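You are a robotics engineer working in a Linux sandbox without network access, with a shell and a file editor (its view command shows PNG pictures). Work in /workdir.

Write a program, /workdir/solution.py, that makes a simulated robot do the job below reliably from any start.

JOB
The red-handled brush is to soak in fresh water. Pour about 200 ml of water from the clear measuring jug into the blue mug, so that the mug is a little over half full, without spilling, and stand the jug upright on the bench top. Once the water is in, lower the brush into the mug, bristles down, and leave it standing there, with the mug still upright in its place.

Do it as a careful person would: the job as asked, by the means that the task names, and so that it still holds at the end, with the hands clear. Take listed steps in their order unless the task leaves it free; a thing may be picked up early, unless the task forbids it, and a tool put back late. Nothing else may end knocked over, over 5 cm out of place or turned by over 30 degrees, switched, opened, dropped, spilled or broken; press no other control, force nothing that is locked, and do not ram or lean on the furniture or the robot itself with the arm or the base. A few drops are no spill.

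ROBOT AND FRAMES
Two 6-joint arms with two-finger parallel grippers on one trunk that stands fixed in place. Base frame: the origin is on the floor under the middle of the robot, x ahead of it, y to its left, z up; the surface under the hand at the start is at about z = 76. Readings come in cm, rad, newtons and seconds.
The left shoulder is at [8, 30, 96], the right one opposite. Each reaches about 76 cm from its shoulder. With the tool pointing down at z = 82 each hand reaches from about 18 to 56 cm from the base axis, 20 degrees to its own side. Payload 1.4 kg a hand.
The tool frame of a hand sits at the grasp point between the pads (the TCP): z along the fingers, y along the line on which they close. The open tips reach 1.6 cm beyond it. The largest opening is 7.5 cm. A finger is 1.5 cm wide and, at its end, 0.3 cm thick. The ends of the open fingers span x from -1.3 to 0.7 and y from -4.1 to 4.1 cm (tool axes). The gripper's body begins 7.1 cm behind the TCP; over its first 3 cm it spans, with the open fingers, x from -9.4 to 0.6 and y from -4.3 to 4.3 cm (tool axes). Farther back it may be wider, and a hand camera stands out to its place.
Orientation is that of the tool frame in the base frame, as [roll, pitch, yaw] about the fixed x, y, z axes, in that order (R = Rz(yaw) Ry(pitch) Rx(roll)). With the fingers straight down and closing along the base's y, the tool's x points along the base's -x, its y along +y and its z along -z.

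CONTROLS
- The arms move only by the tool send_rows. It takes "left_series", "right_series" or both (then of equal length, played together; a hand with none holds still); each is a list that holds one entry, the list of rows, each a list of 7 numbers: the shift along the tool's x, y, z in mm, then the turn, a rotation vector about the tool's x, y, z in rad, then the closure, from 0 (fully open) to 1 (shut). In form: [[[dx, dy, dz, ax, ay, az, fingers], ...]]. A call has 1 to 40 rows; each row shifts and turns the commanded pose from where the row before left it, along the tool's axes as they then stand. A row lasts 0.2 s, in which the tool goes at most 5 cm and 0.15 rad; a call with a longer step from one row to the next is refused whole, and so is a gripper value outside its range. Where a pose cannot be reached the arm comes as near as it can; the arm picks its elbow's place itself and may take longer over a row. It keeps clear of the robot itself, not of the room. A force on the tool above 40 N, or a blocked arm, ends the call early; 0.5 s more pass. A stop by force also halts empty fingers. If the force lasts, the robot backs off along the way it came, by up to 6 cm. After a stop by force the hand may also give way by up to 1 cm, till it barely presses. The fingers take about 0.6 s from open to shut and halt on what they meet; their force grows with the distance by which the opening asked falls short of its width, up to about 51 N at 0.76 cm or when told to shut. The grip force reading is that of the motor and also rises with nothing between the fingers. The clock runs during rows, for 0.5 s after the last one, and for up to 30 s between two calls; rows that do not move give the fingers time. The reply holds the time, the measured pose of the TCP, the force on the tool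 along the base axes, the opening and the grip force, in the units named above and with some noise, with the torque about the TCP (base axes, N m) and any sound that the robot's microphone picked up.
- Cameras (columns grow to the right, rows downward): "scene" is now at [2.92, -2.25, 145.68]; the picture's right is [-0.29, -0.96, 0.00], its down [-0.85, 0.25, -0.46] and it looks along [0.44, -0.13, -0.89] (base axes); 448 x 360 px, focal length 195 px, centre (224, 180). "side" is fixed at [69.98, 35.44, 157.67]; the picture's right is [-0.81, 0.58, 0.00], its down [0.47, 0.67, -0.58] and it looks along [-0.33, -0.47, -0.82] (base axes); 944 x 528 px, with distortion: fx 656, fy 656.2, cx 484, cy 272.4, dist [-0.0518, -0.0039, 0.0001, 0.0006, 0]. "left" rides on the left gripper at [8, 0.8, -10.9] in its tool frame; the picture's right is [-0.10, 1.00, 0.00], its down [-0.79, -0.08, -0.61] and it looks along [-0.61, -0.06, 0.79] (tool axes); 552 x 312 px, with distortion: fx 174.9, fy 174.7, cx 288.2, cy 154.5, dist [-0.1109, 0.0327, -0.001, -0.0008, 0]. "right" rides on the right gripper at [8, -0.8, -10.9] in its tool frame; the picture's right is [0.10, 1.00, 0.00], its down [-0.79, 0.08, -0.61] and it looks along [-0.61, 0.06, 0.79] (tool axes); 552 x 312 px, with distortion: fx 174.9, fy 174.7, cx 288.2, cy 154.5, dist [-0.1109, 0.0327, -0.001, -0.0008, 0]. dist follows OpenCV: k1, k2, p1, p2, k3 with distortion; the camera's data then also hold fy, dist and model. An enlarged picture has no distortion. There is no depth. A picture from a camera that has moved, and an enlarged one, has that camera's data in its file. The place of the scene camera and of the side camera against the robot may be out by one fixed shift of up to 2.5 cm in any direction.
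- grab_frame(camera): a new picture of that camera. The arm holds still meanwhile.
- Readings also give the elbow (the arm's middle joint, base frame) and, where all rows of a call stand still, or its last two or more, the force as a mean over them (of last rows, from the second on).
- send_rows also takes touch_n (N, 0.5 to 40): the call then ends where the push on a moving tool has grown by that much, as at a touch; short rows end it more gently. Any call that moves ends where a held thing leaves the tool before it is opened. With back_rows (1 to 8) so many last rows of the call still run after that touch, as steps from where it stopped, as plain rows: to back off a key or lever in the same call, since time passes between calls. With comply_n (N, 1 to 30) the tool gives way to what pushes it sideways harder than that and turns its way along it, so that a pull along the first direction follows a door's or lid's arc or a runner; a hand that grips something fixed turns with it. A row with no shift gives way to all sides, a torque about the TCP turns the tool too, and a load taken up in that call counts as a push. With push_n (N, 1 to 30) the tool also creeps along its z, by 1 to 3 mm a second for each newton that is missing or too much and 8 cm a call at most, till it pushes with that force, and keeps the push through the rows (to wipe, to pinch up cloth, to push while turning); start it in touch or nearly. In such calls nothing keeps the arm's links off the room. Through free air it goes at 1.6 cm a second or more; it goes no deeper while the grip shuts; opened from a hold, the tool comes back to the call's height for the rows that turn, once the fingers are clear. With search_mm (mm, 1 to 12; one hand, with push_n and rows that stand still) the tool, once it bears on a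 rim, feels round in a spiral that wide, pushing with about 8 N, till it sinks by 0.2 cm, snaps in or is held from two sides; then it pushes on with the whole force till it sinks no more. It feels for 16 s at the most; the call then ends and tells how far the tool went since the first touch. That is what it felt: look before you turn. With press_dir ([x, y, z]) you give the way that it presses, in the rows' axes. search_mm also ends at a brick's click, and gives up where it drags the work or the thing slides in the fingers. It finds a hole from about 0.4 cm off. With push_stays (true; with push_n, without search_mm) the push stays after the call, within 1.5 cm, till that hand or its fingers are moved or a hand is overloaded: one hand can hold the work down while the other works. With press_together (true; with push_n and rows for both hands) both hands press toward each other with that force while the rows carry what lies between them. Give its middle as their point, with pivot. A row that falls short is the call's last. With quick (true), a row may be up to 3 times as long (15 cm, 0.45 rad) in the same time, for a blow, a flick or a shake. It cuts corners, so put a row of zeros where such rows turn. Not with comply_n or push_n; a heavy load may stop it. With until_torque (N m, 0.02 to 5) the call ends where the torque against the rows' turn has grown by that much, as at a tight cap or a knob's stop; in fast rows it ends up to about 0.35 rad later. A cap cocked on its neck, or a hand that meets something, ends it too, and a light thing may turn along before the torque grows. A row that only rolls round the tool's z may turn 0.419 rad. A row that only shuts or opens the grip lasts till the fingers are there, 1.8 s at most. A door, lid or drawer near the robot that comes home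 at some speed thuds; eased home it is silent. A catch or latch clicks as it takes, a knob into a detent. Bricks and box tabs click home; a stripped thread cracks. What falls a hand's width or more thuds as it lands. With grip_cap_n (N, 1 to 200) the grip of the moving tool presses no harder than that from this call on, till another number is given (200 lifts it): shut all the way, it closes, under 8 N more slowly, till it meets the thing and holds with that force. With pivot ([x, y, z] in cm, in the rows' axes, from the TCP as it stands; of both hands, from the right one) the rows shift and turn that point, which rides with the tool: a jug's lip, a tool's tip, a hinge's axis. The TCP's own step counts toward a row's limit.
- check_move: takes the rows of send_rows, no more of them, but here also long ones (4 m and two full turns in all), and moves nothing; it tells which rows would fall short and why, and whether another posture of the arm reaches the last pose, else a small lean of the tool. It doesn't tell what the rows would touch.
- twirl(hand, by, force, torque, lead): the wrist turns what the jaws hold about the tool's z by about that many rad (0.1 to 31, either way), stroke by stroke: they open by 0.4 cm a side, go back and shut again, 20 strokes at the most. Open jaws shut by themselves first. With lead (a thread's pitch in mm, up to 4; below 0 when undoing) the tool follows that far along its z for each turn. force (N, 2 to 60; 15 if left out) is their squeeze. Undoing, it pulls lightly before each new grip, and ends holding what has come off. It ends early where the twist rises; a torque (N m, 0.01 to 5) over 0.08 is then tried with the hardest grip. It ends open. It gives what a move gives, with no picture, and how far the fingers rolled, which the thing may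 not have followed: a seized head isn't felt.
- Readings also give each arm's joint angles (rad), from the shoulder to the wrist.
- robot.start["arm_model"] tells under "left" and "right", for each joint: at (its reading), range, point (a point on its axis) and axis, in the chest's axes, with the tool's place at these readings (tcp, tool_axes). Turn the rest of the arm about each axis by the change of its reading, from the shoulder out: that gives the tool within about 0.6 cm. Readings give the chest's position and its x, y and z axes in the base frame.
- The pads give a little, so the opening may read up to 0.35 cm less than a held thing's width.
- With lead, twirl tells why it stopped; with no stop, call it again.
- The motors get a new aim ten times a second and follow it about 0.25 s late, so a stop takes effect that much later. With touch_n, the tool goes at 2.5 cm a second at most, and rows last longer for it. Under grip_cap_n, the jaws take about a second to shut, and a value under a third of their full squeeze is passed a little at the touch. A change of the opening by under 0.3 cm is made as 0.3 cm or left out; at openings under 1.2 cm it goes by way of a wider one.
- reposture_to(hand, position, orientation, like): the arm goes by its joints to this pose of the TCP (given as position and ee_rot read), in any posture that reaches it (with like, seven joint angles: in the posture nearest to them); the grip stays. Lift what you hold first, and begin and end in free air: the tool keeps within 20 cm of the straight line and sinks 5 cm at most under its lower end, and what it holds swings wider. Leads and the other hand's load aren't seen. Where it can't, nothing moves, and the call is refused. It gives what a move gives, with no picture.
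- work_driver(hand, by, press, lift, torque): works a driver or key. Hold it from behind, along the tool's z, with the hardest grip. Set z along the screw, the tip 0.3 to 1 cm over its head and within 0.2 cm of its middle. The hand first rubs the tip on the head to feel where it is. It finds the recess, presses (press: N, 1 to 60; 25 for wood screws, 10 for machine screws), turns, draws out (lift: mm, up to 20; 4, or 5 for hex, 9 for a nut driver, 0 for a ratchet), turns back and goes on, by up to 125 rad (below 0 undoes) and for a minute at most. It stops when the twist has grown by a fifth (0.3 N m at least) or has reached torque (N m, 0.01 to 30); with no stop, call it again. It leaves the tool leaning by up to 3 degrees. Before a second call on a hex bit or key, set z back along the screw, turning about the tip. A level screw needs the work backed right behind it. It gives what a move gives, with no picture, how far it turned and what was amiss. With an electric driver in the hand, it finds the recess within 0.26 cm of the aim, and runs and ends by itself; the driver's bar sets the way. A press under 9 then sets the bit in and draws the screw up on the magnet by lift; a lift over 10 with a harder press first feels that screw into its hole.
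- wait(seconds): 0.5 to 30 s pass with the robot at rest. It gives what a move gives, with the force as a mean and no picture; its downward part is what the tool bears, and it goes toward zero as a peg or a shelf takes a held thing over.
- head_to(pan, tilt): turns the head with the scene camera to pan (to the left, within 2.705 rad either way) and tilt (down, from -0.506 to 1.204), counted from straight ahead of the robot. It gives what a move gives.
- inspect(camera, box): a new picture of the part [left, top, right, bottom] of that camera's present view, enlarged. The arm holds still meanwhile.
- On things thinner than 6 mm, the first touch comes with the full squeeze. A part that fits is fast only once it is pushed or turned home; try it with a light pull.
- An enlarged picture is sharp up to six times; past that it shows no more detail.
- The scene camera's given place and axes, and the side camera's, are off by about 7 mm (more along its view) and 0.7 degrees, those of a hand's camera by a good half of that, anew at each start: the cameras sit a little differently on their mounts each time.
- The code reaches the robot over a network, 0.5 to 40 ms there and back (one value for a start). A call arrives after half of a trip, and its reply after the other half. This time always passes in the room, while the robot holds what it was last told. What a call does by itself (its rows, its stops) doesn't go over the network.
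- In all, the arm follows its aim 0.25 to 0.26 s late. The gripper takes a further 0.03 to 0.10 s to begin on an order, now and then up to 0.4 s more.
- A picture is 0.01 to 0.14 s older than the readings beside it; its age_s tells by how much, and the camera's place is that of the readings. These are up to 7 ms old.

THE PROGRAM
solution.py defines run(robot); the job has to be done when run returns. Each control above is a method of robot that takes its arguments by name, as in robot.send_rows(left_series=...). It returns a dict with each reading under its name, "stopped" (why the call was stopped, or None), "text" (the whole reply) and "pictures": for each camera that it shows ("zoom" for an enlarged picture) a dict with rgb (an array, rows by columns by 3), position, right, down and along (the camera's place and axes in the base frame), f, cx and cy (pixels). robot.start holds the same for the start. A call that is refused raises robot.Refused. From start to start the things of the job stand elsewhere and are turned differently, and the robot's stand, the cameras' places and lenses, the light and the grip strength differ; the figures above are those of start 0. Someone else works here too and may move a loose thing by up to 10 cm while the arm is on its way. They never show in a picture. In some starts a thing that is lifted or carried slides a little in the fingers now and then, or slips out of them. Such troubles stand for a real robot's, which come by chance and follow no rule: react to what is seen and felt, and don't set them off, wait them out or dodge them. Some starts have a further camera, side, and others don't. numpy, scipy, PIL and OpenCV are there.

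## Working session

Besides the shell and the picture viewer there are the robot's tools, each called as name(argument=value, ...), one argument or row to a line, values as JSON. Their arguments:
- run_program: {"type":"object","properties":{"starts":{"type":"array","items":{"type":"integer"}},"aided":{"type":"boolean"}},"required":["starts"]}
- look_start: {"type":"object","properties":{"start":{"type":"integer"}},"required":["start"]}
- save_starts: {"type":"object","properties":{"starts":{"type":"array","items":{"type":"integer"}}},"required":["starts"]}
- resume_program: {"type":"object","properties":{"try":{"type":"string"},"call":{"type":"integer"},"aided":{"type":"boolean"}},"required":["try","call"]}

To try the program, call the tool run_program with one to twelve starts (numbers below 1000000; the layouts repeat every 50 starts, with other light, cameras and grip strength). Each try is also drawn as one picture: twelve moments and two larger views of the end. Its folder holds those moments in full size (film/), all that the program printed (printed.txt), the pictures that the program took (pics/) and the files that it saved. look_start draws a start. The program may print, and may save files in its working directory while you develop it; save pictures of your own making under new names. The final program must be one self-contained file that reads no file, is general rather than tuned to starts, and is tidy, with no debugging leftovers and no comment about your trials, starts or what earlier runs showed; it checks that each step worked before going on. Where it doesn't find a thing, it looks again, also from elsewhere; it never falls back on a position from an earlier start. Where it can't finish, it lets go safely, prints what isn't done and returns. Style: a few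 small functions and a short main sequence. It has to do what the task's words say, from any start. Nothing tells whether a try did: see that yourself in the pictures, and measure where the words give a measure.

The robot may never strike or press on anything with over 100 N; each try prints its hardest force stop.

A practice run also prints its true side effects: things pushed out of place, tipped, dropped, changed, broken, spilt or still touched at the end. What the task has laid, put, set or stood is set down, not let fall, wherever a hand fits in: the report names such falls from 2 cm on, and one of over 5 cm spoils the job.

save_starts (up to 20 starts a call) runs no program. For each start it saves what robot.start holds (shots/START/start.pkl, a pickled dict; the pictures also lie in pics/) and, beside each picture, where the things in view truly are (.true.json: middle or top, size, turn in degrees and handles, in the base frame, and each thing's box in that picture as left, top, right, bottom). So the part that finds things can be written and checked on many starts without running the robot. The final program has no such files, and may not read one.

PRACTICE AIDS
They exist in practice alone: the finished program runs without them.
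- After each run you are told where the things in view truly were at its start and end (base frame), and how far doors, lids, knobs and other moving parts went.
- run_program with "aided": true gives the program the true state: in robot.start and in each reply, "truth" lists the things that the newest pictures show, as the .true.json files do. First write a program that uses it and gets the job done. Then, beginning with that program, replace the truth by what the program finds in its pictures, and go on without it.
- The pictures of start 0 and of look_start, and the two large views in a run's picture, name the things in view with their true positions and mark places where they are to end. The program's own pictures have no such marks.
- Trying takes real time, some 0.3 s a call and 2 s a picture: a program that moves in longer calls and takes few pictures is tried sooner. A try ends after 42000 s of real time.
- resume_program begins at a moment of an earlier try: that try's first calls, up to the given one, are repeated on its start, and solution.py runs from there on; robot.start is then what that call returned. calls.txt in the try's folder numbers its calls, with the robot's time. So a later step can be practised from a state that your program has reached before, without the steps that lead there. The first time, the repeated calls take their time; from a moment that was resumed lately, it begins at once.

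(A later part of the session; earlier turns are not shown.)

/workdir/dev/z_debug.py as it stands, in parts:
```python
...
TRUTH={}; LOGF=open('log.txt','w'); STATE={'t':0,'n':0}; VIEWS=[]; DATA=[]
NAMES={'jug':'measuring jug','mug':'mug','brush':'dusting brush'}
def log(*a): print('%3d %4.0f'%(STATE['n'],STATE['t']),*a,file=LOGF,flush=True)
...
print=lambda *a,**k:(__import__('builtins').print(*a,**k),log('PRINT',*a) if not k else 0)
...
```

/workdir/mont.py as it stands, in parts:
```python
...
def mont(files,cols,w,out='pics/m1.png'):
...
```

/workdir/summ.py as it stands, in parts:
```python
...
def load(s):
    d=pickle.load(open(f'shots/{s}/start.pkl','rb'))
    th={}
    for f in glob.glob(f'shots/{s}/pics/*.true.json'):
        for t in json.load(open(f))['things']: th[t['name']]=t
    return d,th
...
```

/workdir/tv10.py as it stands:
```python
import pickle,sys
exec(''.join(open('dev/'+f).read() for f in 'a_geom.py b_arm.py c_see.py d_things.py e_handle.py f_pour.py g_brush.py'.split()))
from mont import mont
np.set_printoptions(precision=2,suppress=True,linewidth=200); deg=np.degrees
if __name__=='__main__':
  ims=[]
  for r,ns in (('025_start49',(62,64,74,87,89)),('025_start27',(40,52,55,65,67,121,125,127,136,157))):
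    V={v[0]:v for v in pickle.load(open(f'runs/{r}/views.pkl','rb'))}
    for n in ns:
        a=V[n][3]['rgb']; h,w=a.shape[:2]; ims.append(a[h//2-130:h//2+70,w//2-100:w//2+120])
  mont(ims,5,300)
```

run_program(
  starts=[7,42,12,14,15,19,22,31,39,40],
  aided=true,
)

```text
start 7: the program ran to its end; ended at 245 s after 204 calls; force stops 0; side effects: none; picture: runs/030_start7/film.png
truly, at the start (base frame, cm): measuring jug middle [48.4, -25.9, 83.2], turned -142.0 degrees; mug middle [69.9, 8.8, 80.7], turned 171.0 degrees; wooden bench top top [78.0, 30.0, 76.0], turned -90.0 degrees; dusting brush middle [53.1, 5.2, 76.8], turned -75.0 degrees; insulating tape middle [64.0, -40.0, 76.9], turned -90.0 degrees; right bench drawer middle [55.4, -6.0, 63.6], slid to 0.0 (shut 0.0, open 34.0)
truly, at the end (base frame, cm): measuring jug middle [59.1, -20.0, 83.2], turned -130.0 degrees; mug middle [69.9, 8.8, 80.7], turned 171.0 degrees; wooden bench top top [78.0, 30.0, 76.0], turned -90.0 degrees; dusting brush middle [70.7, 8.6, 87.7], turned -28.0 degrees; insulating tape middle [64.0, -40.0, 76.9], turned -90.0 degrees
truly, parts that move: right bench drawer slides from 0 (shut) to 340 (open) mm: 0 at the start, 0 to 0 on the way, 0 at the end; black speed dial turns from 0 (shut) to 135 (open) degrees: 0 at the start, 0 to 0 on the way, 0 at the end; neck bracket turns from 0 (shut) to 35 (open) degrees: -0 at the start, -0 to -0 on the way, -0 at the end
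The mug holds about 207 ml and the jug stands on the bench.
Step failed: the left arm stopped short: stopped in row 8 (left hand): the held thing left the tool; the commanded pose is now the measured one.
The brush stands in the mug.

start 42: the program ran to its end; ended at 213 s after 177 calls; force stops 0; side effects: none; picture: runs/030_start42/film.png
truly, at the start (base frame, cm): measuring jug middle [60.4, -18.9, 83.2], turned 141.0 degrees; mug middle [71.2, 8.4, 80.7], turned -74.0 degrees; wooden bench top top [78.0, 30.0, 76.0], turned -90.0 degrees; dusting brush middle [57.1, 5.1, 76.8], turned -84.0 degrees; insulating tape middle [64.0, -40.0, 76.9], turned -90.0 degrees; right bench drawer middle [55.4, -6.0, 63.6], slid to 0.0 (shut 0.0, open 34.0)
truly, at the end (base frame, cm): measuring jug middle [59.1, -15.4, 83.2], turned -111.0 degrees; mug middle [71.2, 8.4, 80.7], turned -74.0 degrees; wooden bench top top [78.0, 30.0, 76.0], turned -90.0 degrees; dusting brush middle [68.6, 10.8, 87.7], turned -20.0 degrees; insulating tape middle [64.0, -40.0, 76.9], turned -90.0 degrees
truly, parts that move: right bench drawer slides from 0 (shut) to 340 (open) mm: 0 at the start, 0 to 0 on the way, 0 at the end; black speed dial turns from 0 (shut) to 135 (open) degrees: 0 at the start, 0 to 0 on the way, 0 at the end; tilt ratchet turns from 0 (shut) to 20 (open) degrees: -0 at the start, -0 to -0 on the way, -0 at the end; neck bracket turns from 0 (shut) to 35 (open) degrees: -0 at the start, -0 to -0 on the way, -0 at the end
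The mug holds about 206 ml and the jug stands on the bench.
The brush stands in the mug.

start 12: the program ran to its end; ended at 277 s after 222 calls; force stops 0; side effects: none; picture: runs/030_start12/film.png
truly, at the start (base frame, cm): measuring jug middle [52.6, -20.4, 83.2], turned 99.0 degrees; mug middle [59.8, 1.5, 80.7], turned 166.0 degrees; wooden bench top top [73.0, 30.0, 76.0], turned -90.0 degrees; dusting brush middle [53.0, 17.0, 76.8], turned -180.0 degrees; insulating tape middle [59.0, -40.0, 76.9], turned -90.0 degrees; right bench drawer middle [50.4, -6.0, 63.6], slid to 0.0 (shut 0.0, open 34.0); black speed dial middle [84.0, 31.5, 91.8], turned to 0.0 degrees (shut 0.0, open 135.0)
truly, at the end (base frame, cm): measuring jug middle [58.7, -19.6, 83.2], turned -22.0 degrees; mug middle [59.8, 1.5, 80.7], turned 166.0 degrees; wooden bench top top [73.0, 30.0, 76.0], turned -90.0 degrees; dusting brush middle [59.4, 2.6, 86.9], turned -35.0 degrees; insulating tape middle [59.0, -40.0, 76.9], turned -90.0 degrees
truly, parts that move: right bench drawer slides from 0 (shut) to 340 (open) mm: 0 at the start, 0 to 0 on the way, 0 at the end; black speed dial turns from 0 (shut) to 135 (open) degrees: 0 at the start, 0 to 0 on the way, 0 at the end; neck bracket turns from 0 (shut) to 35 (open) degrees: -0 at the start, -0 to -0 on the way, -0 at the end; motor shaft turns from 0 (shut) to 360 (open) degrees: 0 at the start, 0 to 0 on the way, 0 at the end; left bench drawer slides from 0 (shut) to 340 (open) mm: 0 at the start, 0 to 0 on the way, 0 at the end; swing knob slides from 0 (shut) to 8 (open) mm: 0 at the start, 0 to 0 on the way, 0 at the end
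Step failed: the right arm stopped short: stopped in row 8 (right hand): the held thing left the tool; the commanded pose is now the measured one.
The mug holds about 212 ml and the jug stands on the bench.
The brush stands in the mug.

start 14: the program ran to its end; ended at 249 s after 199 calls; force stops 0; side effects: none; picture: runs/030_start14/film.png
truly, at the start (base frame, cm): measuring jug middle [41.3, -15.1, 83.2], turned 129.0 degrees; mug middle [52.8, 4.5, 80.7], turned -157.0 degrees; wooden bench top top [73.0, 35.0, 76.0], turned -90.0 degrees; dusting brush middle [53.0, 22.0, 76.8], turned -180.0 degrees; insulating tape middle [59.0, -35.0, 76.9], turned -90.0 degrees; right bench drawer middle [50.4, -1.0, 63.6], slid to 0.0 (shut 0.0, open 34.0); black speed dial middle [84.0, 36.5, 91.8], turned to 0.0 degrees (shut 0.0, open 135.0)
truly, at the end (base frame, cm): measuring jug middle [54.2, -17.0, 83.2], turned -74.0 degrees; mug middle [52.8, 4.5, 80.7], turned -157.0 degrees; wooden bench top top [73.0, 35.0, 76.0], turned -90.0 degrees; dusting brush middle [56.3, 3.6, 86.9], turned 140.0 degrees; insulating tape middle [59.0, -35.0, 76.9], turned -90.0 degrees
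truly, parts that move: right bench drawer slides from 0 (shut) to 340 (open) mm: 0 at the start, 0 to 0 on the way, 0 at the end; black speed dial turns from 0 (shut) to 135 (open) degrees: 0 at the start, 0 to 0 on the way, 0 at the end; neck bracket turns from 0 (shut) to 35 (open) degrees: -0 at the start, -0 to -0 on the way, -0 at the end; motor shaft turns from 0 (shut) to 360 (open) degrees: 0 at the start, 0 to 0 on the way, 0 at the end; left bench drawer slides from 0 (shut) to 340 (open) mm: 0 at the start, 0 to 0 on the way, 0 at the end; swing knob slides from 0 (shut) to 8 (open) mm: 0 at the start, 0 to 0 on the way, 0 at the end
The mug holds about 228 ml and the jug stands on the bench.
The brush stands in the mug.

start 15: the program ran to its end; ended at 365 s after 310 calls; force stops 0; side effects: none; picture: runs/030_start15/film.png
truly, at the start (base frame, cm): measuring jug middle [57.5, -17.3, 83.2], turned -158.0 degrees; mug middle [53.9, 6.7, 80.7], turned 139.0 degrees; wooden bench top top [73.0, 35.0, 76.0], turned -90.0 degrees; dusting brush middle [53.0, 22.0, 76.8], turned -180.0 degrees; insulating tape middle [59.0, -35.0, 76.9], turned -90.0 degrees; right bench drawer middle [50.4, -1.0, 63.6], slid to 0.0 (shut 0.0, open 34.0); black speed dial middle [84.0, 36.5, 91.8], turned to 0.0 degrees (shut 0.0, open 135.0)
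truly, at the end (base frame, cm): measuring jug middle [64.8, -15.3, 83.2], turned -28.0 degrees; mug middle [53.9, 6.7, 80.7], turned 139.0 degrees; wooden bench top top [73.0, 35.0, 76.0], turned -90.0 degrees; dusting brush middle [52.6, 6.0, 86.8], turned -11.0 degrees; insulating tape middle [57.1, -36.0, 76.9], turned -84.0 degrees
truly, parts that move: right bench drawer slides from 0 (shut) to 340 (open) mm: 0 at the start, 0 to 0 on the way, 0 at the end; black speed dial turns from 0 (shut) to 135 (open) degrees: 0 at the start, 0 to 0 on the way, 0 at the end; neck bracket turns from 0 (shut) to 35 (open) degrees: -0 at the start, -0 to -0 on the way, -0 at the end; motor shaft turns from 0 (shut) to 360 (open) degrees: 0 at the start, 0 to 0 on the way, 0 at the end
Step failed: the right arm stopped short: stopped in row 3 (right hand): the arm was blocked; the commanded pose is now the measured one.
Step failed: the jug does not sit in the fingers as it should.
The mug holds about 201 ml and the jug stands on the bench.
Step failed: the brush is no longer where it was.
The brush stands in the mug.

start 19: the program ran to its end; ended at 273 s after 217 calls; force stops 0; side effects: none; picture: runs/030_start19/film.png
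truly, at the start (base frame, cm): measuring jug middle [45.7, -18.8, 83.2], turned -18.0 degrees; mug middle [63.6, -5.8, 80.7], turned 169.0 degrees; wooden bench top top [73.0, 25.0, 76.0], turned -90.0 degrees; dusting brush middle [53.0, 12.0, 76.8], turned -180.0 degrees; insulating tape middle [59.0, -45.0, 76.9], turned -90.0 degrees; right bench drawer middle [50.4, -11.0, 63.6], slid to 0.0 (shut 0.0, open 34.0); left bench drawer middle [50.4, 61.0, 63.6], slid to 0.0 (shut 0.0, open 34.0); swing knob middle [76.5, 51.5, 95.5], slid to 0.0 (shut 0.0, open 0.8); white fan head middle [80.5, 44.0, 92.0], turned -152.0 degrees; white guard nut middle [80.5, 44.0, 84.6], turned -152.0 degrees; rear fan guard middle [80.5, 44.0, 80.9], turned -152.0 degrees; motor shaft middle [80.5, 44.0, 80.6], turned to 0.0 degrees (shut 0.0, open 360.0); black speed dial middle [84.0, 26.5, 91.8], turned to 0.0 degrees (shut 0.0, open 135.0)
truly, at the end (base frame, cm): measuring jug middle [45.9, -18.0, 83.2], turned -14.0 degrees; mug middle [63.6, -5.8, 80.7], turned 169.0 degrees; wooden bench top top [73.0, 25.0, 76.0], turned -90.0 degrees; dusting brush middle [65.0, -6.7, 87.7], turned -42.0 degrees; insulating tape middle [59.0, -45.0, 76.9], turned -90.0 degrees
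truly, parts that move: right bench drawer slides from 0 (shut) to 340 (open) mm: 0 at the start, 0 to 0 on the way, 0 at the end; left bench drawer slides from 0 (shut) to 340 (open) mm: 0 at the start, 0 to 0 on the way, 0 at the end; swing knob slides from 0 (shut) to 8 (open) mm: 0 at the start, 0 to 0 on the way, 0 at the end; motor shaft turns from 0 (shut) to 360 (open) degrees: 0 at the start, 0 to 0 on the way, 0 at the end; black speed dial turns from 0 (shut) to 135 (open) degrees: 0 at the start, 0 to 0 on the way, 0 at the end; tilt ratchet turns from 0 (shut) to 20 (open) degrees: -0 at the start, -0 to -0 on the way, -0 at the end; neck bracket turns from 0 (shut) to 35 (open) degrees: -0 at the start, -0 to -0 on the way, -0 at the end
The mug holds about 213 ml and the jug stands on the bench.
Step failed: the brush is no longer where it was.
Step failed: the left arm stopped short: stopped in row 7 (left hand): the held thing left the tool; the commanded pose is now the measured one.
The brush stands in the mug.

start 22: the program ran to its end; ended at 319 s after 252 calls; force stops 0; side effects: none; picture: runs/030_start22/film.png
truly, at the start (base frame, cm): measuring jug middle [61.6, -18.9, 83.2], turned 100.0 degrees; mug middle [63.7, 5.0, 80.7], turned 85.0 degrees; wooden bench top top [78.0, 30.0, 76.0], turned -90.0 degrees; dusting brush middle [58.0, 17.0, 76.8], turned -180.0 degrees; insulating tape middle [64.0, -40.0, 76.9], turned -90.0 degrees; right bench drawer middle [55.4, -6.0, 63.6], slid to 0.0 (shut 0.0, open 34.0)
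truly, at the end (base frame, cm): measuring jug middle [47.8, -10.6, 83.2], turned -107.0 degrees; mug middle [63.7, 5.0, 80.7], turned 85.0 degrees; wooden bench top top [78.0, 30.0, 76.0], turned -90.0 degrees; dusting brush middle [63.7, 3.3, 87.7], turned -29.0 degrees; insulating tape middle [64.0, -40.0, 76.9], turned -90.0 degrees
truly, parts that move: right bench drawer slides from 0 (shut) to 340 (open) mm: 0 at the start, 0 to 0 on the way, 0 at the end; black speed dial turns from 0 (shut) to 135 (open) degrees: 0 at the start, 0 to 0 on the way, 0 at the end; neck bracket turns from 0 (shut) to 35 (open) degrees: -0 at the start, -0 to -0 on the way, -0 at the end; motor shaft turns from 0 (shut) to 360 (open) degrees: 0 at the start, 0 to 0 on the way, 0 at the end
The mug holds about 196 ml and the jug stands on the bench.
Step failed: the brush does not sit in the fingers as it should.
Step failed: the left arm stopped short: stopped in row 7 (left hand): the held thing left the tool; the commanded pose is now the measured one.
The brush stands in the mug.

start 31: the program ran to its end; ended at 205 s after 171 calls; force stops 0; side effects: none; picture: runs/030_start31/film.png
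truly, at the start (base frame, cm): measuring jug middle [60.9, -17.1, 83.2], turned 89.0 degrees; mug middle [55.0, 8.5, 80.7], turned -17.0 degrees; wooden bench top top [68.0, 30.0, 76.0], turned -90.0 degrees; dusting brush middle [37.4, 8.1, 76.8], turned -104.0 degrees; insulating tape middle [54.0, -40.0, 76.9], turned -90.0 degrees; right bench drawer middle [45.4, -6.0, 63.6], slid to 0.0 (shut 0.0, open 34.0); black speed dial middle [79.0, 31.5, 91.8], turned to 0.0 degrees (shut 0.0, open 135.0); white fan head middle [75.5, 49.0, 92.0], turned -152.0 degrees; white guard nut middle [75.5, 49.0, 84.6], turned -152.0 degrees; rear fan guard middle [75.5, 49.0, 80.9], turned -152.0 degrees; motor shaft middle [75.5, 49.0, 80.6], turned to 0.0 degrees (shut 0.0, open 360.0); neck bracket middle [79.6, 41.3, 91.7], turned to -0.0 degrees (shut 0.0, open 35.0); tilt ratchet middle [79.8, 40.9, 91.8], turned to -0.0 degrees (shut 0.0, open 20.0); cross-head pivot bolt middle [80.9, 39.0, 91.8], turned 11.0 degrees; swing knob middle [71.5, 56.5, 95.5], slid to 0.0 (shut 0.0, open 0.8); round fan neck middle [82.3, 36.1, 91.8], turned -152.0 degrees
truly, at the end (base frame, cm): measuring jug middle [50.9, -19.3, 83.2], turned -26.0 degrees; mug middle [55.0, 8.5, 80.7], turned -17.0 degrees; wooden bench top top [68.0, 30.0, 76.0], turned -90.0 degrees; dusting brush middle [50.9, 10.1, 86.9], turned -24.0 degrees; insulating tape middle [54.0, -40.0, 76.9], turned -89.0 degrees
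truly, parts that move: right bench drawer slides from 0 (shut) to 340 (open) mm: 0 at the start, 0 to 0 on the way, 0 at the end; black speed dial turns from 0 (shut) to 135 (open) degrees: 0 at the start, 0 to 0 on the way, 0 at the end; motor shaft turns from 0 (shut) to 360 (open) degrees: 0 at the start, 0 to 0 on the way, 0 at the end; neck bracket turns from 0 (shut) to 35 (open) degrees: -0 at the start, -0 to -0 on the way, -0 at the end; tilt ratchet turns from 0 (shut) to 20 (open) degrees: -0 at the start, -0 to -0 on the way, -0 at the end; swing knob slides from 0 (shut) to 8 (open) mm: 0 at the start, 0 to 0 on the way, 0 at the end
The mug holds about 209 ml and the jug stands on the bench.
The brush stands in the mug.

start 39: the program ran to its end; ended at 209 s after 177 calls; force stops 0; side effects: none; picture: runs/030_start39/film.png
truly, at the start (base frame, cm): measuring jug middle [54.7, -20.6, 83.2], turned 152.0 degrees; mug middle [62.0, 10.4, 80.7], turned 176.0 degrees; wooden bench top top [68.0, 35.0, 76.0], turned -90.0 degrees; dusting brush middle [39.5, 15.5, 76.8], turned 19.0 degrees; insulating tape middle [54.0, -35.0, 76.9], turned -90.0 degrees; right bench drawer middle [45.4, -1.0, 63.6], slid to 0.0 (shut 0.0, open 34.0); black speed dial middle [79.0, 36.5, 91.8], turned to 0.0 degrees (shut 0.0, open 135.0); cross-head pivot bolt middle [80.9, 44.0, 91.8], turned 11.0 degrees; neck bracket middle [79.6, 46.3, 91.7], turned to -0.0 degrees (shut 0.0, open 35.0); white fan head middle [75.5, 54.0, 92.0], turned -152.0 degrees; white guard nut middle [75.5, 54.0, 84.6], turned -152.0 degrees; tilt ratchet middle [79.8, 45.9, 91.8], turned to -0.0 degrees (shut 0.0, open 20.0); rear fan guard middle [75.5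, 54.0, 80.9], turned -152.0 degrees; motor shaft middle [75.5, 54.0, 80.6], turned to 0.0 degrees (shut 0.0, open 360.0); round fan neck middle [82.3, 41.1, 91.8], turned -152.0 degrees; swing knob middle [71.5, 61.5, 95.5], slid to 0.0 (shut 0.0, open 0.8)
truly, at the end (base frame, cm): measuring jug middle [60.0, -14.6, 83.2], turned -70.0 degrees; mug middle [62.0, 10.4, 80.7], turned 176.0 degrees; wooden bench top top [68.0, 35.0, 76.0], turned -90.0 degrees; dusting brush middle [62.8, 10.3, 87.7], turned -23.0 degrees; insulating tape middle [54.0, -35.0, 76.9], turned -90.0 degrees
truly, parts that move: right bench drawer slides from 0 (shut) to 340 (open) mm: 0 at the start, 0 to 0 on the way, 0 at the end; black speed dial turns from 0 (shut) to 135 (open) degrees: 0 at the start, 0 to 0 on the way, 0 at the end; neck bracket turns from 0 (shut) to 35 (open) degrees: -0 at the start, -0 to -0 on the way, -0 at the end; tilt ratchet turns from 0 (shut) to 20 (open) degrees: -0 at the start, -0 to -0 on the way, -0 at the end; motor shaft turns from 0 (shut) to 360 (open) degrees: 0 at the start, 0 to 0 on the way, 0 at the end; swing knob slides from 0 (shut) to 8 (open) mm: 0 at the start, 0 to 0 on the way, 0 at the end
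The mug holds about 195 ml and the jug stands on the bench.
The brush stands in the mug.

start 40: the program ran to its end; ended at 262 s after 224 calls; force stops 0; side effects: none; picture: runs/030_start40/film.png
truly, at the start (base frame, cm): measuring jug middle [51.4, -15.8, 83.2], turned -145.0 degrees; mug middle [52.8, 5.3, 80.7], turned -150.0 degrees; wooden bench top top [78.0, 35.0, 76.0], turned -90.0 degrees; dusting brush middle [57.0, 18.1, 76.8], turned 2.0 degrees; insulating tape middle [64.0, -35.0, 76.9], turned -90.0 degrees; right bench drawer middle [55.4, -1.0, 63.6], slid to 0.0 (shut 0.0, open 34.0)
truly, at the end (base frame, cm): measuring jug middle [61.2, -15.1, 83.2], turned -62.0 degrees; mug middle [52.8, 5.3, 80.7], turned -150.0 degrees; wooden bench top top [78.0, 35.0, 76.0], turned -90.0 degrees; dusting brush middle [53.9, 6.1, 87.7], turned -24.0 degrees; insulating tape middle [64.0, -35.0, 76.9], turned -90.0 degrees
truly, parts that move: right bench drawer slides from 0 (shut) to 340 (open) mm: 0 at the start, 0 to 0 on the way, 0 at the end; black speed dial turns from 0 (shut) to 135 (open) degrees: 0 at the start, 0 to 0 on the way, 0 at the end; neck bracket turns from 0 (shut) to 35 (open) degrees: -0 at the start, -0 to -0 on the way, -0 at the end
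The mug holds about 232 ml and the jug stands on the bench.
Step failed: the brush is no longer where it was.
The brush stands in the mug.
```

```bash
cd /workdir; for s in 7 42 12 14 15 19 22 31 39 40; do echo "== $s"; grep -E "depth| ml |down err|TROUBLE|STOP|END|level|TEXT" runs/030_start$s/log.txt | sed -e 's/true-est pt//' -e 's/share//' -e "s/'dusting brush'/b/" | cut -c1-135; done | head -150
```

```text
== 7
 22   32 level 7.00
 23   32 mug 0 ml t 31.6 
 47   66 level 6.95
 48   66 mug 0 ml t 66.5 
 98  114 depth s0.42  1.00 [ 1.3  0.1 -0.9]  [-1.9  0.   0. ] rot [6. 1. 2.] tilt 34
108  121 mug 0 ml t 121.0 tilt 51.9 lip [-0.2 -0.4  3.9] lead 6.6
110  122 mug 0 ml t 122.0 tilt 54.2 lip [-0.3 -0.3  3.4] lead 6.5
112  123 mug 0 ml t 123.1 tilt 55.8 lip [ 0.1 -0.4  3.2] lead 6.3
114  124 mug 0 ml t 124.1 tilt 57.8 lip [-0.  -0.4  3.1] lead 5.9
116  125 mug 0 ml t 125.2 tilt 59.1 lip [-0.3 -0.2  3.3] lead 5.4
118  126 mug 0 ml t 126.1 tilt 59.7 lip [ 0.4 -0.3  3.5] lead 6.9
120  127 mug 0 ml t 127.1 tilt 60.0 lip [-0.3 -0.3  3.5] lead 5.0
122  128 mug 0 ml t 128.2 tilt 60.9 lip [-0.1 -0.4  3.4] lead 4.8
136  155 level 4.70
137  155 mug 207 ml t 155.0 
137  155 PRINT The mug holds about 207 ml and the jug stands on the bench.
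155  176 STOPPED stopped in row 8 (left hand): the held thing left the tool; the commanded pose is now the measured one
187  222 depth s0.79  1.00 [ 0.8  0.4 -1.6]  [-2.4 -0.6  1.3] rot [ 0. -2.  2.] tilt 94
192  225 depth s0.90  1.00 [ 1.5  0.4 -1.7]  [-2.1 -0.2  1.6] rot [-0. -1.  0.] tilt 88
196  234    down err [0.  0.2 0.3] z 97.3 {'mug': [69.9, 8.8, 80.7], b: [70.7, 8.6, 89.3]}
204  245 END lead 6.7 {'jug': ([59.1, -20.0, 83.2], 0), 'mug': ([69.9, 8.8, 80.7], 0), 'brush': ([70.7, 8.6, 87.7], 90)}
== 42
 22   32 level 6.80
 23   32 mug 0 ml t 31.5 
 47   71 level 6.75
 48   71 mug 0 ml t 71.1 
 97  116 depth s0.49  1.00 [ 0.6 -0.1 -0.7]  [-0.9  0.3  0.2] rot [1. 2. 5.] tilt 34
106  122 mug 0 ml t 122.2 tilt 51.9 lip [-0.1 -0.   5.1] lead 6.8
108  123 mug 0 ml t 123.1 tilt 54.0 lip [-0.5 -0.   4.4] lead 6.6
110  124 mug 0 ml t 124.2 tilt 55.8 lip [0.3 0.  4.1] lead 6.3
112  125 mug 0 ml t 125.2 tilt 58.0 lip [-0.6 -0.1  3.6] lead 5.9
114  126 mug 119 ml t 126.3 tilt 58.0 lip [-0.5  0.2  3.8] lead 5.6
116  127 mug 152 ml t 127.3 tilt 59.9 lip [-0.3 -0.   3.9] lead 5.2
118  128 mug 172 ml t 128.4 tilt 60.8 lip [-0.1  0.2  4. ] lead 4.7
120  130 mug 198 ml t 129.5 tilt 61.1 lip [-0.7  0.1  4. ] lead 4.7
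134  155 level 4.50
135  155 mug 206 ml t 154.9 
135  155 PRINT The mug holds about 206 ml and the jug stands on the bench.
160  190 depth s0.56  1.00 [ 3.1  0.1 -1.8]  [-2.8  0.1  1. ] rot [ 0. -1.  0.] tilt 85
165  192 depth s0.36  1.00 [ 3.1  0.1 -1.8]  [-2.3  0.   0.6] rot [-0.  0.  0.] tilt 89
168  198    down err [-0.1  0.1  0.5] z 103.2 {'mug': [71.2, 8.4, 80.7], b: [68.9, 10.4, 95.7]}
169  202    down err [0.1 0.2 0.9] z 96.3 {'mug': [71.2, 8.4, 80.7], b: [69.1, 10.4, 89.2]}
177  212 END lead 6.6 {'jug': ([59.1, -15.4, 83.2], 0), 'mug': ([71.2, 8.4, 80.7], 0), 'brush': ([68.6, 10.8, 87.7], 96)}
== 12
 22   31 level 7.10
 23   31 mug 0 ml t 31.3 
 33   47 STOPPED stopped in row 8 (right hand): the held thing left the tool; the commanded pose is now the measured one
 43   57 level 7.15
 44   57 mug 0 ml t 57.1 
 70  102 level 6.75
 71  102 mug 0 ml t 102.0 
127  150 mug 0 ml t 150.0 tilt 54.0 lip [ 1.8 -1.   1.7] lead 9.4
129  151 mug 0 ml t 150.9 tilt 55.2 lip [ 1.9 -0.9  1.7] lead 8.1
131  152 mug 0 ml t 151.7 tilt 57.0 lip [ 1.9 -0.9  1.8] lead 8.8
133  153 mug 0 ml t 152.6 tilt 58.9 lip [ 1.3 -1.1  1.4] lead 8.2
135  153 mug 134 ml t 153.4 tilt 60.2 lip [ 2.2 -1.   1.6] lead 8.2
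137  154 mug 157 ml t 154.3 tilt 61.4 lip [ 2.3 -1.1  1.6] lead 7.7
139  155 mug 186 ml t 155.2 tilt 62.1 lip [ 2.2 -1.1  2. ] lead 6.5
153  179 level 4.70
154  179 mug 212 ml t 179.1 
154  179 PRINT The mug holds about 212 ml and the jug stands on the bench.
205  254 depth s0.99  1.00 [ 2.1 -0.  -1.9]  [-0.9 -0.2 -0.1] rot [-0. -2.  2.] tilt 88
210  256 depth s0.89  1.00 [ 2.7 -0.1 -2.3]  [-0.5  0.1 -0.5] rot [-0. -0. -1.] tilt 89
213  261    down err [-0.   0.1  0.5] z 103.2 {'mug': [59.8, 1.5, 80.7], b: [61.7, 1.2, 94.5]}
214  266    down err [-0.   0.   0.7] z 96.3 {'mug': [59.8, 1.5, 80.7], b: [61.9, 1.1, 88.0]}
222  277 END lead 6.1 {'jug': ([58.7, -19.6, 83.2], 0), 'mug': ([59.8, 1.5, 80.7], 0), 'brush': ([59.4, 2.6, 86.9], 114)}
== 14
 22   32 level 6.90
 23   32 mug 0 ml t 31.7 
 48   74 level 6.80
 49   74 mug 0 ml t 73.7 
 93  114 depth s0.75  1.00 [ 1.6  0.  -1.6]  [-0.1 -0.1  0.2] rot [-2.  0. -0.] tilt 34
104  121 mug 0 ml t 121.3 tilt 54.2 lip [-1.8 -0.7  3.3] lead 8.7
106  122 mug 0 ml t 122.2 tilt 55.9 lip [-2.5 -1.1  3.2] lead 8.3
108  123 mug 0 ml t 123.1 tilt 56.9 lip [-2.3 -0.8  3.2] lead 7.6
110  124 mug 96 ml t 123.9 tilt 59.1 lip [-1.9 -0.7  3.1] lead 7.6
112  125 mug 133 ml t 124.8 tilt 61.1 lip [-1.8 -0.7  3.5] lead 7.0
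114  126 mug 181 ml t 125.9 tilt 62.1 lip [-1.9 -0.7  3.4] lead 5.3
116  127 mug 214 ml t 127.0 tilt 62.9 lip [-2.1 -0.9  3.3] lead 5.5
130  150 level 4.25
131  150 mug 228 ml t 150.4 
131  150 PRINT The mug holds about 228 ml and the jug stands on the bench.
182  226 depth s0.99  1.00 [-1.1 -0.1  1. ]  [ 0.5 -0.2 -0.4] rot [ 0. -3.  4.] tilt 89
187  229 depth s0.99  1.00 [-0.9 -0.1  0.9]  [ 0.5 -0.  -0.3] rot [ 0. -3.  3.] tilt 88
190  234    down err [ 0.2 -0.1  0.4] z 100.8 {'mug': [52.8, 4.5, 80.7], b: [55.9, 5.6, 94.6]}
191  239    down err [ 0.1 -0.3  0.8] z 93.9 {'mug': [52.8, 4.5, 80.7], b: [55.9, 5.3, 88.1]}
199  249 END lead 6.6 {'jug': ([54.2, -17.0, 83.2], 0), 'mug': ([52.8, 4.5, 80.7], 0), 'brush': ([56.3, 3.6, 86.9], 66)}
== 15
 22   32 level 6.90
 23   32 mug 0 ml t 31.5 
 48   70 level 6.85
 49   70 mug 0 ml t 70.0 
 92  108 depth s0.75  1.00 [ 0.5 -0.2 -1.2]  [1.1 0.5 0.1] rot [-4.  1. -0.] tilt 35
 94  111 STOPPED stopped in row 3 (right hand): the arm was blocked; the commanded pose is now the measured one
109  132 level 6.80
110  132 mug 0 ml t 132.2 
131  157 TROUBLE in check_hold the jug does not sit in the fingers as it should s0.48  0.94
146  178 level 6.80
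147  178 mug 0 ml t 177.7 
193  219 depth s0.79  1.00 [ 0.4 -0.2 -1.1]  [ 0.5  0.2 -0. ] rot [ 1.  0. -0.] tilt 34
202  225 mug 0 ml t 225.3 tilt 53.8 lip [-0.   0.1  3.3] lead 7.4
204  226 mug 0 ml t 226.2 tilt 55.8 lip [0.2 0.  3.2] lead 6.8
206  227 mug 0 ml t 227.0 tilt 57.7 lip [0.2 0.  3. ] lead 6.9
208  228 mug 104 ml t 227.9 tilt 59.2 lip [0.3 0.3 3.2] lead 6.6
210  229 mug 151 ml t 228.9 tilt 60.9 lip [0.2 0.1 3.1] lead 6.0
212  230 mug 185 ml t 229.9 tilt 61.7 lip [0.2 0.1 3.2] lead 5.6
226  254 level 4.65
227  254 mug 201 ml t 254.3 
227  254 PRINT The mug holds about 201 ml and the jug stands on the bench.
237  264 TROUBLE in confirm the brush is no longer where it was s0.03  0.91
293  341 depth s0.87  1.00 [ 0.5  0.1 -0.7]  [-0.5 -0.   0.1] rot [ 0. -1. -1.] tilt 99
298  344 depth s0.96  1.00 [ 0.9  0.  -0.7]  [-0.2  0.3 -0.2] rot [ 0.  3. -3.] tilt 90
299  346    down err [0. 0. 0.] z 103.6 {'mug': [53.8, 6.7, 80.7], b: [54.3, 5.5, 97.5]}
301  349    down err [-0.   0.1 -0. ] z 100.4 {'mug': [53.8, 6.7, 80.7], b: [54.3, 5.5, 94.2]}
302  353    down err [ 0.  -0.2  0.3] z 93.5 {'mug': [53.8, 6.7, 80.7], b: [54.5, 5.4, 87.8]}
310  364 END lead 11.1 {'jug': ([64.8, -15.3, 83.2], 0), 'mug': ([53.9, 6.7, 80.7], 0), 'brush': ([52.6, 6.0, 86.8], 115)}
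== 19
 22   32 level 6.85
 23   32 mug 0 ml t 31.9 
 69   76 depth s0.61  0.95 [ 1.8 -0.4 -1.6]  [0.1 0.3 0.1] rot [ 0. -0. -2.] tilt 33
 80   84 mug 0 ml t 84.1 tilt 53.8 lip [-0.7 -0.7  4. ] lead 7.2
 82   85 mug 0 ml t 85.0 tilt 55.0 lip [-0.3 -0.6  4.1] lead 6.7
 84   86 mug 0 ml t 85.9 tilt 56.8 lip [-0.5 -0.6  4.1] lead 6.3
 86   87 mug 94 ml t 87.0 tilt 58.1 lip [-0.3 -0.7  4.1] lead 6.1
 88   88 mug 126 ml t 87.9 tilt 59.7 lip [-0.9 -0.6  4.2] lead 6.3
 90   89 mug 170 ml t 89.0 tilt 61.2 lip [-0.1 -0.5  4.5] lead 5.3
 92   90 mug 199 ml t 90.1 tilt 61.9 lip [-0.5 -0.5  4.2] lead 4.7
107  117 level 4.35
108  117 mug 213 ml t 116.7 
108  117 PRINT The mug holds about 213 ml and the jug stands on the bench.
118  128 TROUBLE in confirm the brush is no longer where it was s0.00  0.87
168  204 STOPPED stopped in row 7 (left hand): the held thing left the tool; the commanded pose is now the measured one
200  248 depth s0.97  1.00 [ 1.  -0.  -1.4]  [-0.5  0.  -0. ] rot [-0. -3.  2.] tilt 86
205  251 depth s0.93  1.00 [ 0.9  0.1 -1.7]  [-0.3 -0.2  0.1] rot [-0. -2.  3.] tilt 88
208  256    down err [-0.3 -0.   0.5] z 102.9 {'mug': [63.6, -5.8, 80.7], b: [65.3, -6.4, 95.2]}
209  261    down err [-0.2 -0.1  0.8] z 96.0 {'mug': [63.6, -5.8, 80.7], b: [65.5, -6.5, 88.7]}
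217  273 END lead 6.1 {'jug': ([45.9, -18.0, 83.2], 0), 'mug': ([63.6, -5.8, 80.7], 0), 'brush': ([65.0, -6.7, 87.7], 90)}
== 22
 22   31 level 6.75
 23   31 mug 0 ml t 31.3 
 48   76 level 6.85
 49   76 mug 0 ml t 76.4 
103  125 depth s0.61  1.00 [1.1 0.2 0. ]  [-0.4  0.1 -0.2] rot [-0.  1. -0.] tilt 34
111  131 mug 0 ml t 130.9 tilt 53.1 lip [-0.9 -0.7  3.6] lead 6.8
113  132 mug 0 ml t 131.8 tilt 54.9 lip [-0.9 -0.7  3.8] lead 6.8
115  133 mug 0 ml t 132.8 tilt 56.1 lip [-1.  -0.6  3.7] lead 6.0
117  134 mug 0 ml t 133.7 tilt 57.9 lip [-1.2 -0.7  3.5] lead 6.5
119  135 mug 127 ml t 134.7 tilt 59.1 lip [-1.1 -0.7  3.8] lead 5.6
121  136 mug 157 ml t 135.7 tilt 59.8 lip [-1.2 -0.6  4.2] lead 4.9
```

```bash
cd /workdir; f(){ awk -v a=$2 -v b=$3 '$1>=a && $1<=b' runs/030_start$1/log.txt | sed -e 's/true-est pt//' -e 's/share//' -e "s/'dusting brush'/b/" | cut -c1-170; }; for s in 22 31 39 40; do echo "== $s"; grep -E "depth| ml |down err|TROUBLE|STOP|END|level|TEXT" runs/030_start$s/log.txt | grep -v "mug 0 ml" | sed -e 's/true-est pt//' -e 's/share//' -e "s/'dusting brush'/b/" | cut -c1-135; done; echo 7; f 7 143 165; echo 12; f 12 24 44; f 12 95 127; echo 14; f 14 85 104; echo 15; f 15 85 146
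```

```text
== 22
 22   31 level 6.75
 48   76 level 6.85
103  125 depth s0.61  1.00 [1.1 0.2 0. ]  [-0.4  0.1 -0.2] rot [-0.  1. -0.] tilt 34
119  135 mug 127 ml t 134.7 tilt 59.1 lip [-1.1 -0.7  3.8] lead 5.6
121  136 mug 157 ml t 135.7 tilt 59.8 lip [-1.2 -0.6  4.2] lead 4.9
123  137 mug 183 ml t 136.8 tilt 61.0 lip [-1.1 -0.7  4. ] lead 4.2
138  164 level 4.70
139  164 mug 196 ml t 163.9 
139  164 PRINT The mug holds about 196 ml and the jug stands on the bench.
154  180 TROUBLE in check_hold the brush does not sit in the fingers as it should s0.00  0.24
203  252 STOPPED stopped in row 7 (left hand): the held thing left the tool; the commanded pose is now the measured one
235  295 depth s0.97  1.00 [-0.2  0.   0.1]  [-0.5  0.4  0.1] rot [-0. -0.  0.] tilt 92
236  297    down err [ 0.1 -0.   0.2] z 102.4 {'mug': [63.7, 5.0, 80.7], b: [63.1, 3.4, 99.3]}
241  299    down err [ 0.  -0.  -0.1] z 101.0 {'mug': [63.7, 5.0, 80.7], b: [63.5, 3.4, 97.5]}
243  302    down err [-0.  -0.  -0.1] z 97.8 {'mug': [63.7, 5.0, 80.7], b: [63.4, 3.4, 94.4]}
244  307    down err [ 0.  -0.1  0.2] z 90.9 {'mug': [63.7, 5.0, 80.7], b: [63.5, 3.3, 87.8]}
252  318 END lead 6.5 {'jug': ([47.8, -10.6, 83.2], 0), 'mug': ([63.7, 5.0, 80.7], 0), 'brush': ([63.7, 3.3, 87.7], 90)}
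== 31
 22   32 level 6.75
 47   72 level 6.90
 93  114 depth s0.15  0.86 [0. 0. 0.]  [ 1.7  0.1 -2.5] rot [ 1. -0. -1.] tilt 34
108  124 mug 90 ml t 124.0 tilt 57.9 lip [ 2.  -0.6  2.2] lead 6.5
110  125 mug 119 ml t 124.8 tilt 59.7 lip [ 1.9 -0.8  1.9] lead 6.3
112  126 mug 161 ml t 125.9 tilt 60.9 lip [ 2.  -0.7  1.9] lead 5.8
114  127 mug 193 ml t 127.0 tilt 61.7 lip [ 2.1 -0.8  1.8] lead 4.9
128  150 level 4.55
129  150 mug 209 ml t 150.4 
129  150 PRINT The mug holds about 209 ml and the jug stands on the bench.
154  182 depth s0.91  1.00 [ 2.3  0.4 -2.6]  [-0.5 -0.1 -0. ] rot [-0.  2. -1.] tilt 83
159  185 depth s0.96  1.00 [ 2.3  0.4 -2.6]  [-0.4 -0.3 -0.3] rot [0. 1. 1.] tilt 94
162  190    down err [-0.   0.  -0.1] z 103.7 {'mug': [55.0, 8.5, 80.7], b: [53.5, 9.4, 94.3]}
163  195    down err [0.  0.1 0.3] z 96.8 {'mug': [55.0, 8.5, 80.7], b: [53.6, 9.3, 87.8]}
171  204 END lead 6.2 {'jug': ([50.9, -19.3, 83.2], 0), 'mug': ([55.0, 8.5, 80.7], 0), 'brush': ([50.9, 10.1, 86.9], 115)}
== 39
 22   32 level 6.85
 47   72 level 6.80
 97  114 depth s0.57  1.00 [-0.4 -0.3 -0.5]  [0.8 0.1 0.2] rot [2. 1. 1.] tilt 34
115  125 mug 129 ml t 124.7 tilt 59.2 lip [0.8 0.2 3.7] lead 6.0
117  126 mug 158 ml t 125.8 tilt 60.1 lip [0.9 0.2 3.9] lead 5.3
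119  127 mug 187 ml t 126.8 tilt 61.0 lip [1.  0.2 3.9] lead 5.0
133  150 level 4.65
134  150 mug 195 ml t 150.2 
134  150 PRINT The mug holds about 195 ml and the jug stands on the bench.
160  186 depth s0.67  1.00 [ 0.4  0.3 -1. ]  [-0.8 -0.4  0.9] rot [-0. -1. -0.] tilt 94
165  189 depth s0.75  1.00 [ 1.3  0.3 -1.5]  [-0.8 -0.3  1.3] rot [-0. -0. -0.] tilt 88
169  198    down err [0.1 0.2 0.2] z 97.3 {'mug': [62.0, 10.4, 80.7], b: [62.8, 10.2, 89.1]}
177  208 END lead 7.1 {'jug': ([60.0, -14.6, 83.2], 0), 'mug': ([62.0, 10.4, 80.7], 0), 'brush': ([62.8, 10.3, 87.7], 90)}
== 40
 22   31 level 6.80
 47   69 level 6.90
105  115 mug 63 ml t 115.4 tilt 56.6 lip [ 0.1 -0.9  3.4] lead 6.8
107  116 mug 96 ml t 116.3 tilt 57.9 lip [ 0.6 -0.7  3.5] lead 6.7
109  117 mug 128 ml t 117.1 tilt 59.8 lip [ 0.6 -0.7  3.7] lead 6.3
111  118 mug 160 ml t 118.2 tilt 61.0 lip [ 0.6 -0.7  3.7] lead 5.8
113  119 mug 198 ml t 119.2 tilt 62.1 lip [ 0.7 -0.7  3.6] lead 5.1
135  145 level 4.50
136  145 mug 232 ml t 145.3 
136  145 PRINT The mug holds about 232 ml and the jug stands on the bench.
149  158 TROUBLE in confirm the brush is no longer where it was s0.00  0.36
207  239 depth s1.00  1.00 [ 0.1 -0.  -0. ]  [-0.9 -0.2  0.2] rot [-0. -1.  2.] tilt 89
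212  242 depth s0.99  1.00 [ 0.4 -0.1  0.2]  [-0.8  0.   0.1] rot [-0. -0.  0.] tilt 90
215  247    down err [ 0.  -0.1  0. ] z 100.8 {'mug': [52.8, 5.3, 80.7], b: [53.8, 6.4, 94.7]}
216  251    down err [ 0.  -0.1  0.4] z 93.9 {'mug': [52.8, 5.3, 80.7], b: [53.9, 6.3, 88.2]}
224  262 END lead 6.5 {'jug': ([61.2, -15.1, 83.2], 0), 'mug': ([52.8, 5.3, 80.7], 0), 'brush': ([53.9, 6.1, 87.7], 90)}
7
143  155 check brush s0.82 (53.1 6.0 76.8 -75)  [ 0.  -0.8 -0.1] rot [-0.  0.  0.] tilt 0
143  155 shift left x-6 a-15 -1 [-5.1 -0.   0. ] -24
147  164 confirm brush s0.69  0.98  [ 0.  -0.8 -0.1]
150  168 confirm brush s0.48  0.94  [ 0.  -0.8 -0.1]
152  171 held brush x-6 a-15 -1 w2.92 err [-0.5  0.1 -0.2]  [ 0.8 -0.9  0.3] rot [ 0. -0.  2.] tilt 0
154  174 held brush x-6 a-15 -1 w2.92 err [-0.   0.  -0.1]  [ 0.7 -0.8  0.1] rot [-0. -0.  2.] tilt 1
155  176 STOPPED stopped in row 8 (left hand): the held thing left the tool; the commanded pose is now the measured one
155  176 PRINT Step failed: the left arm stopped short: stopped in row 8 (left hand): the held thing left the tool; the commanded pose is now the measured one.
164  188 check mug s0.77 (72.5 8.6 76.0 -175)  [-0.7 -0.1 -0. ] rot [ -0.  -0. -13.] tilt 0
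12
 27   38 confirm jug s0.37  1.20  [-0.   0.3 -0.1]
 30   41 confirm jug s0.38  1.16  [-0.   0.3 -0.1]
 32   45 held jug rim-106/50 w0.71 err [-0.4  0.1  0.1]  [ 0.2  0.5 -0.1] rot [ 0. -0. -3.] tilt 1
 33   47 STOPPED stopped in row 8 (right hand): the held thing left the tool; the commanded pose is now the measured one
 33   47 PRINT Step failed: the right arm stopped short: stopped in row 8 (right hand): the held thing left the tool; the commanded pose is now the measured one.
 41   57 check mug s0.64 (62.3 1.3 76.0 -180)  [-0.6 -0.3 -0. ] rot [ -0.  -0. -14.] tilt 0
 43   57 check jug s0.51 (54.0 -22.1 76.0 92)  [ 0.1  0.3 -0.1] rot [ 0. -0.  4.] tilt 0
 43   57 level 7.15
 44   57 mug 0 ml t 57.1 
 44   57 pour plan side1/15 100
 44   57 shift right rim-106/50 [2.  4.1 0. ] -132
114  143 inhand s0.39 w0.95 tilt 35.2 lead 8.5 err [-0.  -0.  -0.1]  [ 2.4 -0.1 -2.2] rot [-4.  1. -2.] tilt 35 rel [ 3.3 -2.3  4.8]
116  143 across s0.12 None
117  143 confirm mug s0.47  1.00  [-0.6 -0.3 -0. ]
127  150 mug 0 ml t 150.0 tilt 54.0 lip [ 1.8 -1.   1.7] lead 9.4
14
 91  114 inhand s0.51 w0.97 tilt 34.1 lead 7.6 err [ 0. -0.  0.]  [ 1.5 -0.  -1.5] rot [-2.  0. -0.] tilt 34 rel [ 0.8 -2.   5.9]
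 93  114 across s0.25 [ 0.4  0.4 -0.1]
 93  114 depth s0.75  1.00 [ 1.6  0.  -1.6]  [-0.1 -0.1  0.2] rot [-2.  0. -0.] tilt 34
 94  114 confirm mug s0.71  1.00  [ 0.2 -0.1 -0. ]
104  121 mug 0 ml t 121.3 tilt 54.2 lip [-1.8 -0.7  3.3] lead 8.7
15
 90  108 inhand s0.55 w0.89 tilt 35.5 lead 6.5 err [-0.1  0.  -0.1]  [ 1.6  0.3 -1.1] rot [-4.  1. -0.] tilt 35 rel [ 1.2 -1.7  5.7]
 92  108 across s0.32 [-0.3 -0.3 -1.1]
 92  108 depth s0.75  1.00 [ 0.5 -0.2 -1.2]  [1.1 0.5 0.1] rot [-4.  1. -0.] tilt 35
 93  108 confirm mug s0.76  1.00  [ 0.1 -0.  -0. ]
 94  111 STOPPED stopped in row 3 (right hand): the arm was blocked; the commanded pose is now the measured one
 94  111 PRINT Step failed: the right arm stopped short: stopped in row 3 (right hand): the arm was blocked; the commanded pose is now the measured one.
107  132 check mug s0.81 (55.2 5.5 76.0 140)  [-0.  -0.1 -0. ] rot [-0. -0. -2.] tilt 0
109  132 check jug s0.64 (62.1 -13.3 76.0 -47)  [-0.3  0.3 -0.1] rot [-0. -0. -2.] tilt 0
109  132 level 6.80
110  132 mug 0 ml t 132.2 
110  132 pour plan side1/15 105
114  142 confirm jug s0.53  1.20  [-0.3  0.3 -0.1]
117  145 confirm jug s0.47  1.18  [-0.3  0.3 -0.1]
119  148 held jug side1/15 w0.98 err [-0.3  0.4  0.1]  [-0.2 -0.7 -0.5] rot [ 1. -2.  4.] tilt 1
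122  152 held jug side1/15 w1.43 err [ 0.1 -0.   0.2]  [-1.3 -0.9 -3.4] rot [ 5. -9.  6.] tilt 10
130  157 confirm mug s0.76  1.00  [-0.  -0.1 -0. ]
131  157 inhand s0.48 w0.94 tilt 8.5 lead 7.7 err [ 0.  -0.2  0.1]  [ 0.6 -0.1 -0.9] rot [0. 1. 1.] tilt 8 rel [  4.7 -11.2   5. ]
131  157 TROUBLE in check_hold the jug does not sit in the fingers as it should s0.48  0.94
131  157 PRINT Step failed: the jug does not sit in the fingers as it should.
144  178 check mug s0.81 (55.2 5.5 76.0 135)  [-0.  -0.1 -0. ] rot [ 0. -0.  3.] tilt 0
146  178 check jug s0.60 (63.4 -14.0 76.0 -39)  [-0.3  0.4 -0.1] rot [-0. -0. -2.] tilt 0
146  178 level 6.80
```

```bash
cd /workdir; grep -E "check jug|level" runs/030_start40/log.txt | cut -c1-120; grep -E "confirm brush|check brush" runs/030_start{15,19,40,22}/log.txt | cut -c10-130 | head -24; cat > t2.py <<'E'
from tv10 import *
ims=[]
for r,ns in (('030_start40',(47,135)),('030_start14',(91,104,114)),('030_start7',(120,))):
    V={v[0]:v for v in pickle.load(open(f'runs/{r}/views.pkl','rb'))}
    for n in ns:
        if n not in V: print(n,sorted(V)); continue
        ims.append(V[n][3]['rgb'])
mont(ims,3,520)
E
python t2.py
```

```text
 22   31 check jug s0.63 (52.4 -14.9 76.0 -144) true-est pt [ 0.3 -0.  -0.1] rot [-0. -0. -1.] tilt 0
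 22   31 level 6.80
 47   69 check jug s0.69 (60.0 -13.5 76.0 -71) true-est pt [-0.  -0.  -0.1] rot [ 0. -0.  2.] tilt 0
 47   69 level 6.90
127  141 check jug s0.18 None
131  143 check jug s0.19 None
135  145 check jug s0.61 (60.7 -13.5 76.0 -63) true-est pt [-0.3 -0.3 -0.1] rot [ 0. -0.  1.] tilt 0
135  145 level 4.50
140  145 check jug s0.60 (60.7 -13.5 76.0 -63) true-est pt [-0.4 -0.3 -0.1] rot [ 0. -0.  2.] tilt 0
160  169 check jug s0.60 (60.7 -13.5 76.0 -63) true-est pt [-0.4 -0.3 -0.1] rot [ 0. -0.  2.] tilt 0
186  208 check jug s0.60 (60.7 -13.5 76.0 -63) true-est pt [-0.4 -0.3 -0.1] rot [ 0. -0.  2.] tilt 0
start15/log.txt:233  254 check brush s0.83 (53.1 21.9 76.8 -179) true-est pt [-0.1  0.3 -0. ] rot [-0. -0. -1.] tilt 0
start15/log.txt:248  273 check brush s0.85 (56.0 26.7 76.8 -180) true-est pt [ 0.   0.3 -0. ] rot [ 0. -0. -1.] tilt 0
start15/log.txt:252  283 confirm brush s0.72 share 1.00 true-est pt [ 0.   0.3 -0. ]
start15/log.txt:255  286 confirm brush s0.70 share 0.85 true-est pt [ 0.   0.3 -0. ]
start15/log.txt:274  312 check brush s0.75 (44.0 22.1 76.8 -145) true-est pt [ 0.   0.1 -0. ] rot [-0. -0. -0.] tilt 0
start15/log.txt:278  321 confirm brush s0.67 share 0.98 true-est pt [ 0.   0.1 -0. ]
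start15/log.txt:281  324 confirm brush s0.73 share 0.79 true-est pt [ 0.   0.1 -0. ]
start19/log.txt:114  117 check brush s0.74 (52.8 12.3 76.8 -180) true-est pt [ 0.2 -0.2 -0.1] rot [ 0.  0. -0.] tilt 0
start19/log.txt:130  138 check brush s0.73 (47.1 8.8 76.8 -178) true-est pt [ 0.4 -0.2 -0.1] rot [-0.  0.  0.] tilt 0
start19/log.txt:134  148 confirm brush s0.74 share 0.79 true-est pt [ 0.4 -0.2 -0.1]
start19/log.txt:137  151 confirm brush s0.70 share 0.64 true-est pt [ 0.4 -0.2 -0.1]
start19/log.txt:156  181 check brush s0.79 (47.7 11.2 76.8 -107) true-est pt [ 0.5 -0.7 -0. ] rot [ 0. -0. -1.] tilt 0
start19/log.txt:160  191 confirm brush s0.61 share 0.96 true-est pt [ 0.5 -0.7 -0. ]
start19/log.txt:163  194 confirm brush s0.65 share 0.83 true-est pt [ 0.5 -0.7 -0. ]
start19/log.txt:181  216 check brush s0.83 (48.7 16.1 76.8 -112) true-est pt [ 0.5 -0.8 -0.1] rot [-0.  0. -0.] tilt 0
start19/log.txt:185  226 confirm brush s0.63 share 0.91 true-est pt [ 0.5 -0.8 -0.1]
start19/log.txt:188  229 confirm brush s0.59 share 0.83 true-est pt [ 0.5 -0.8 -0.1]
start40/log.txt:142  145 check brush s0.94 (56.6 18.1 76.8 1) true-est pt [ 0.4  0.1 -0.1] rot [-0.  0.  1.] tilt 0
start40/log.txt:146  155 confirm brush s0.69 share 0.47 true-est pt [ 0.4  0.1 -0.1]
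start40/log.txt:162  169 check brush s0.92 (57.4 24.2 76.8 9) true-est pt [ 0.4  0.2 -0. ] rot [-0. -0.  1.] tilt 0
start40/log.txt:166  178 confirm brush s0.66 share 0.45 true-est pt [ 0.4  0.2 -0. ]
start40/log.txt:169  181 confirm brush s0.51 share 0.41 true-est pt [ 0.4  0.2 -0. ]
start40/log.txt:188  208 check brush s0.85 (48.5 22.1 76.8 54) true-est pt [ 0.1  0.3 -0.1] rot [0. 0. 1.] tilt 0
start40/log.txt:192  217 confirm brush s0.17 share 0.34 true-est pt [ 0.1  0.3 -0.1]
```

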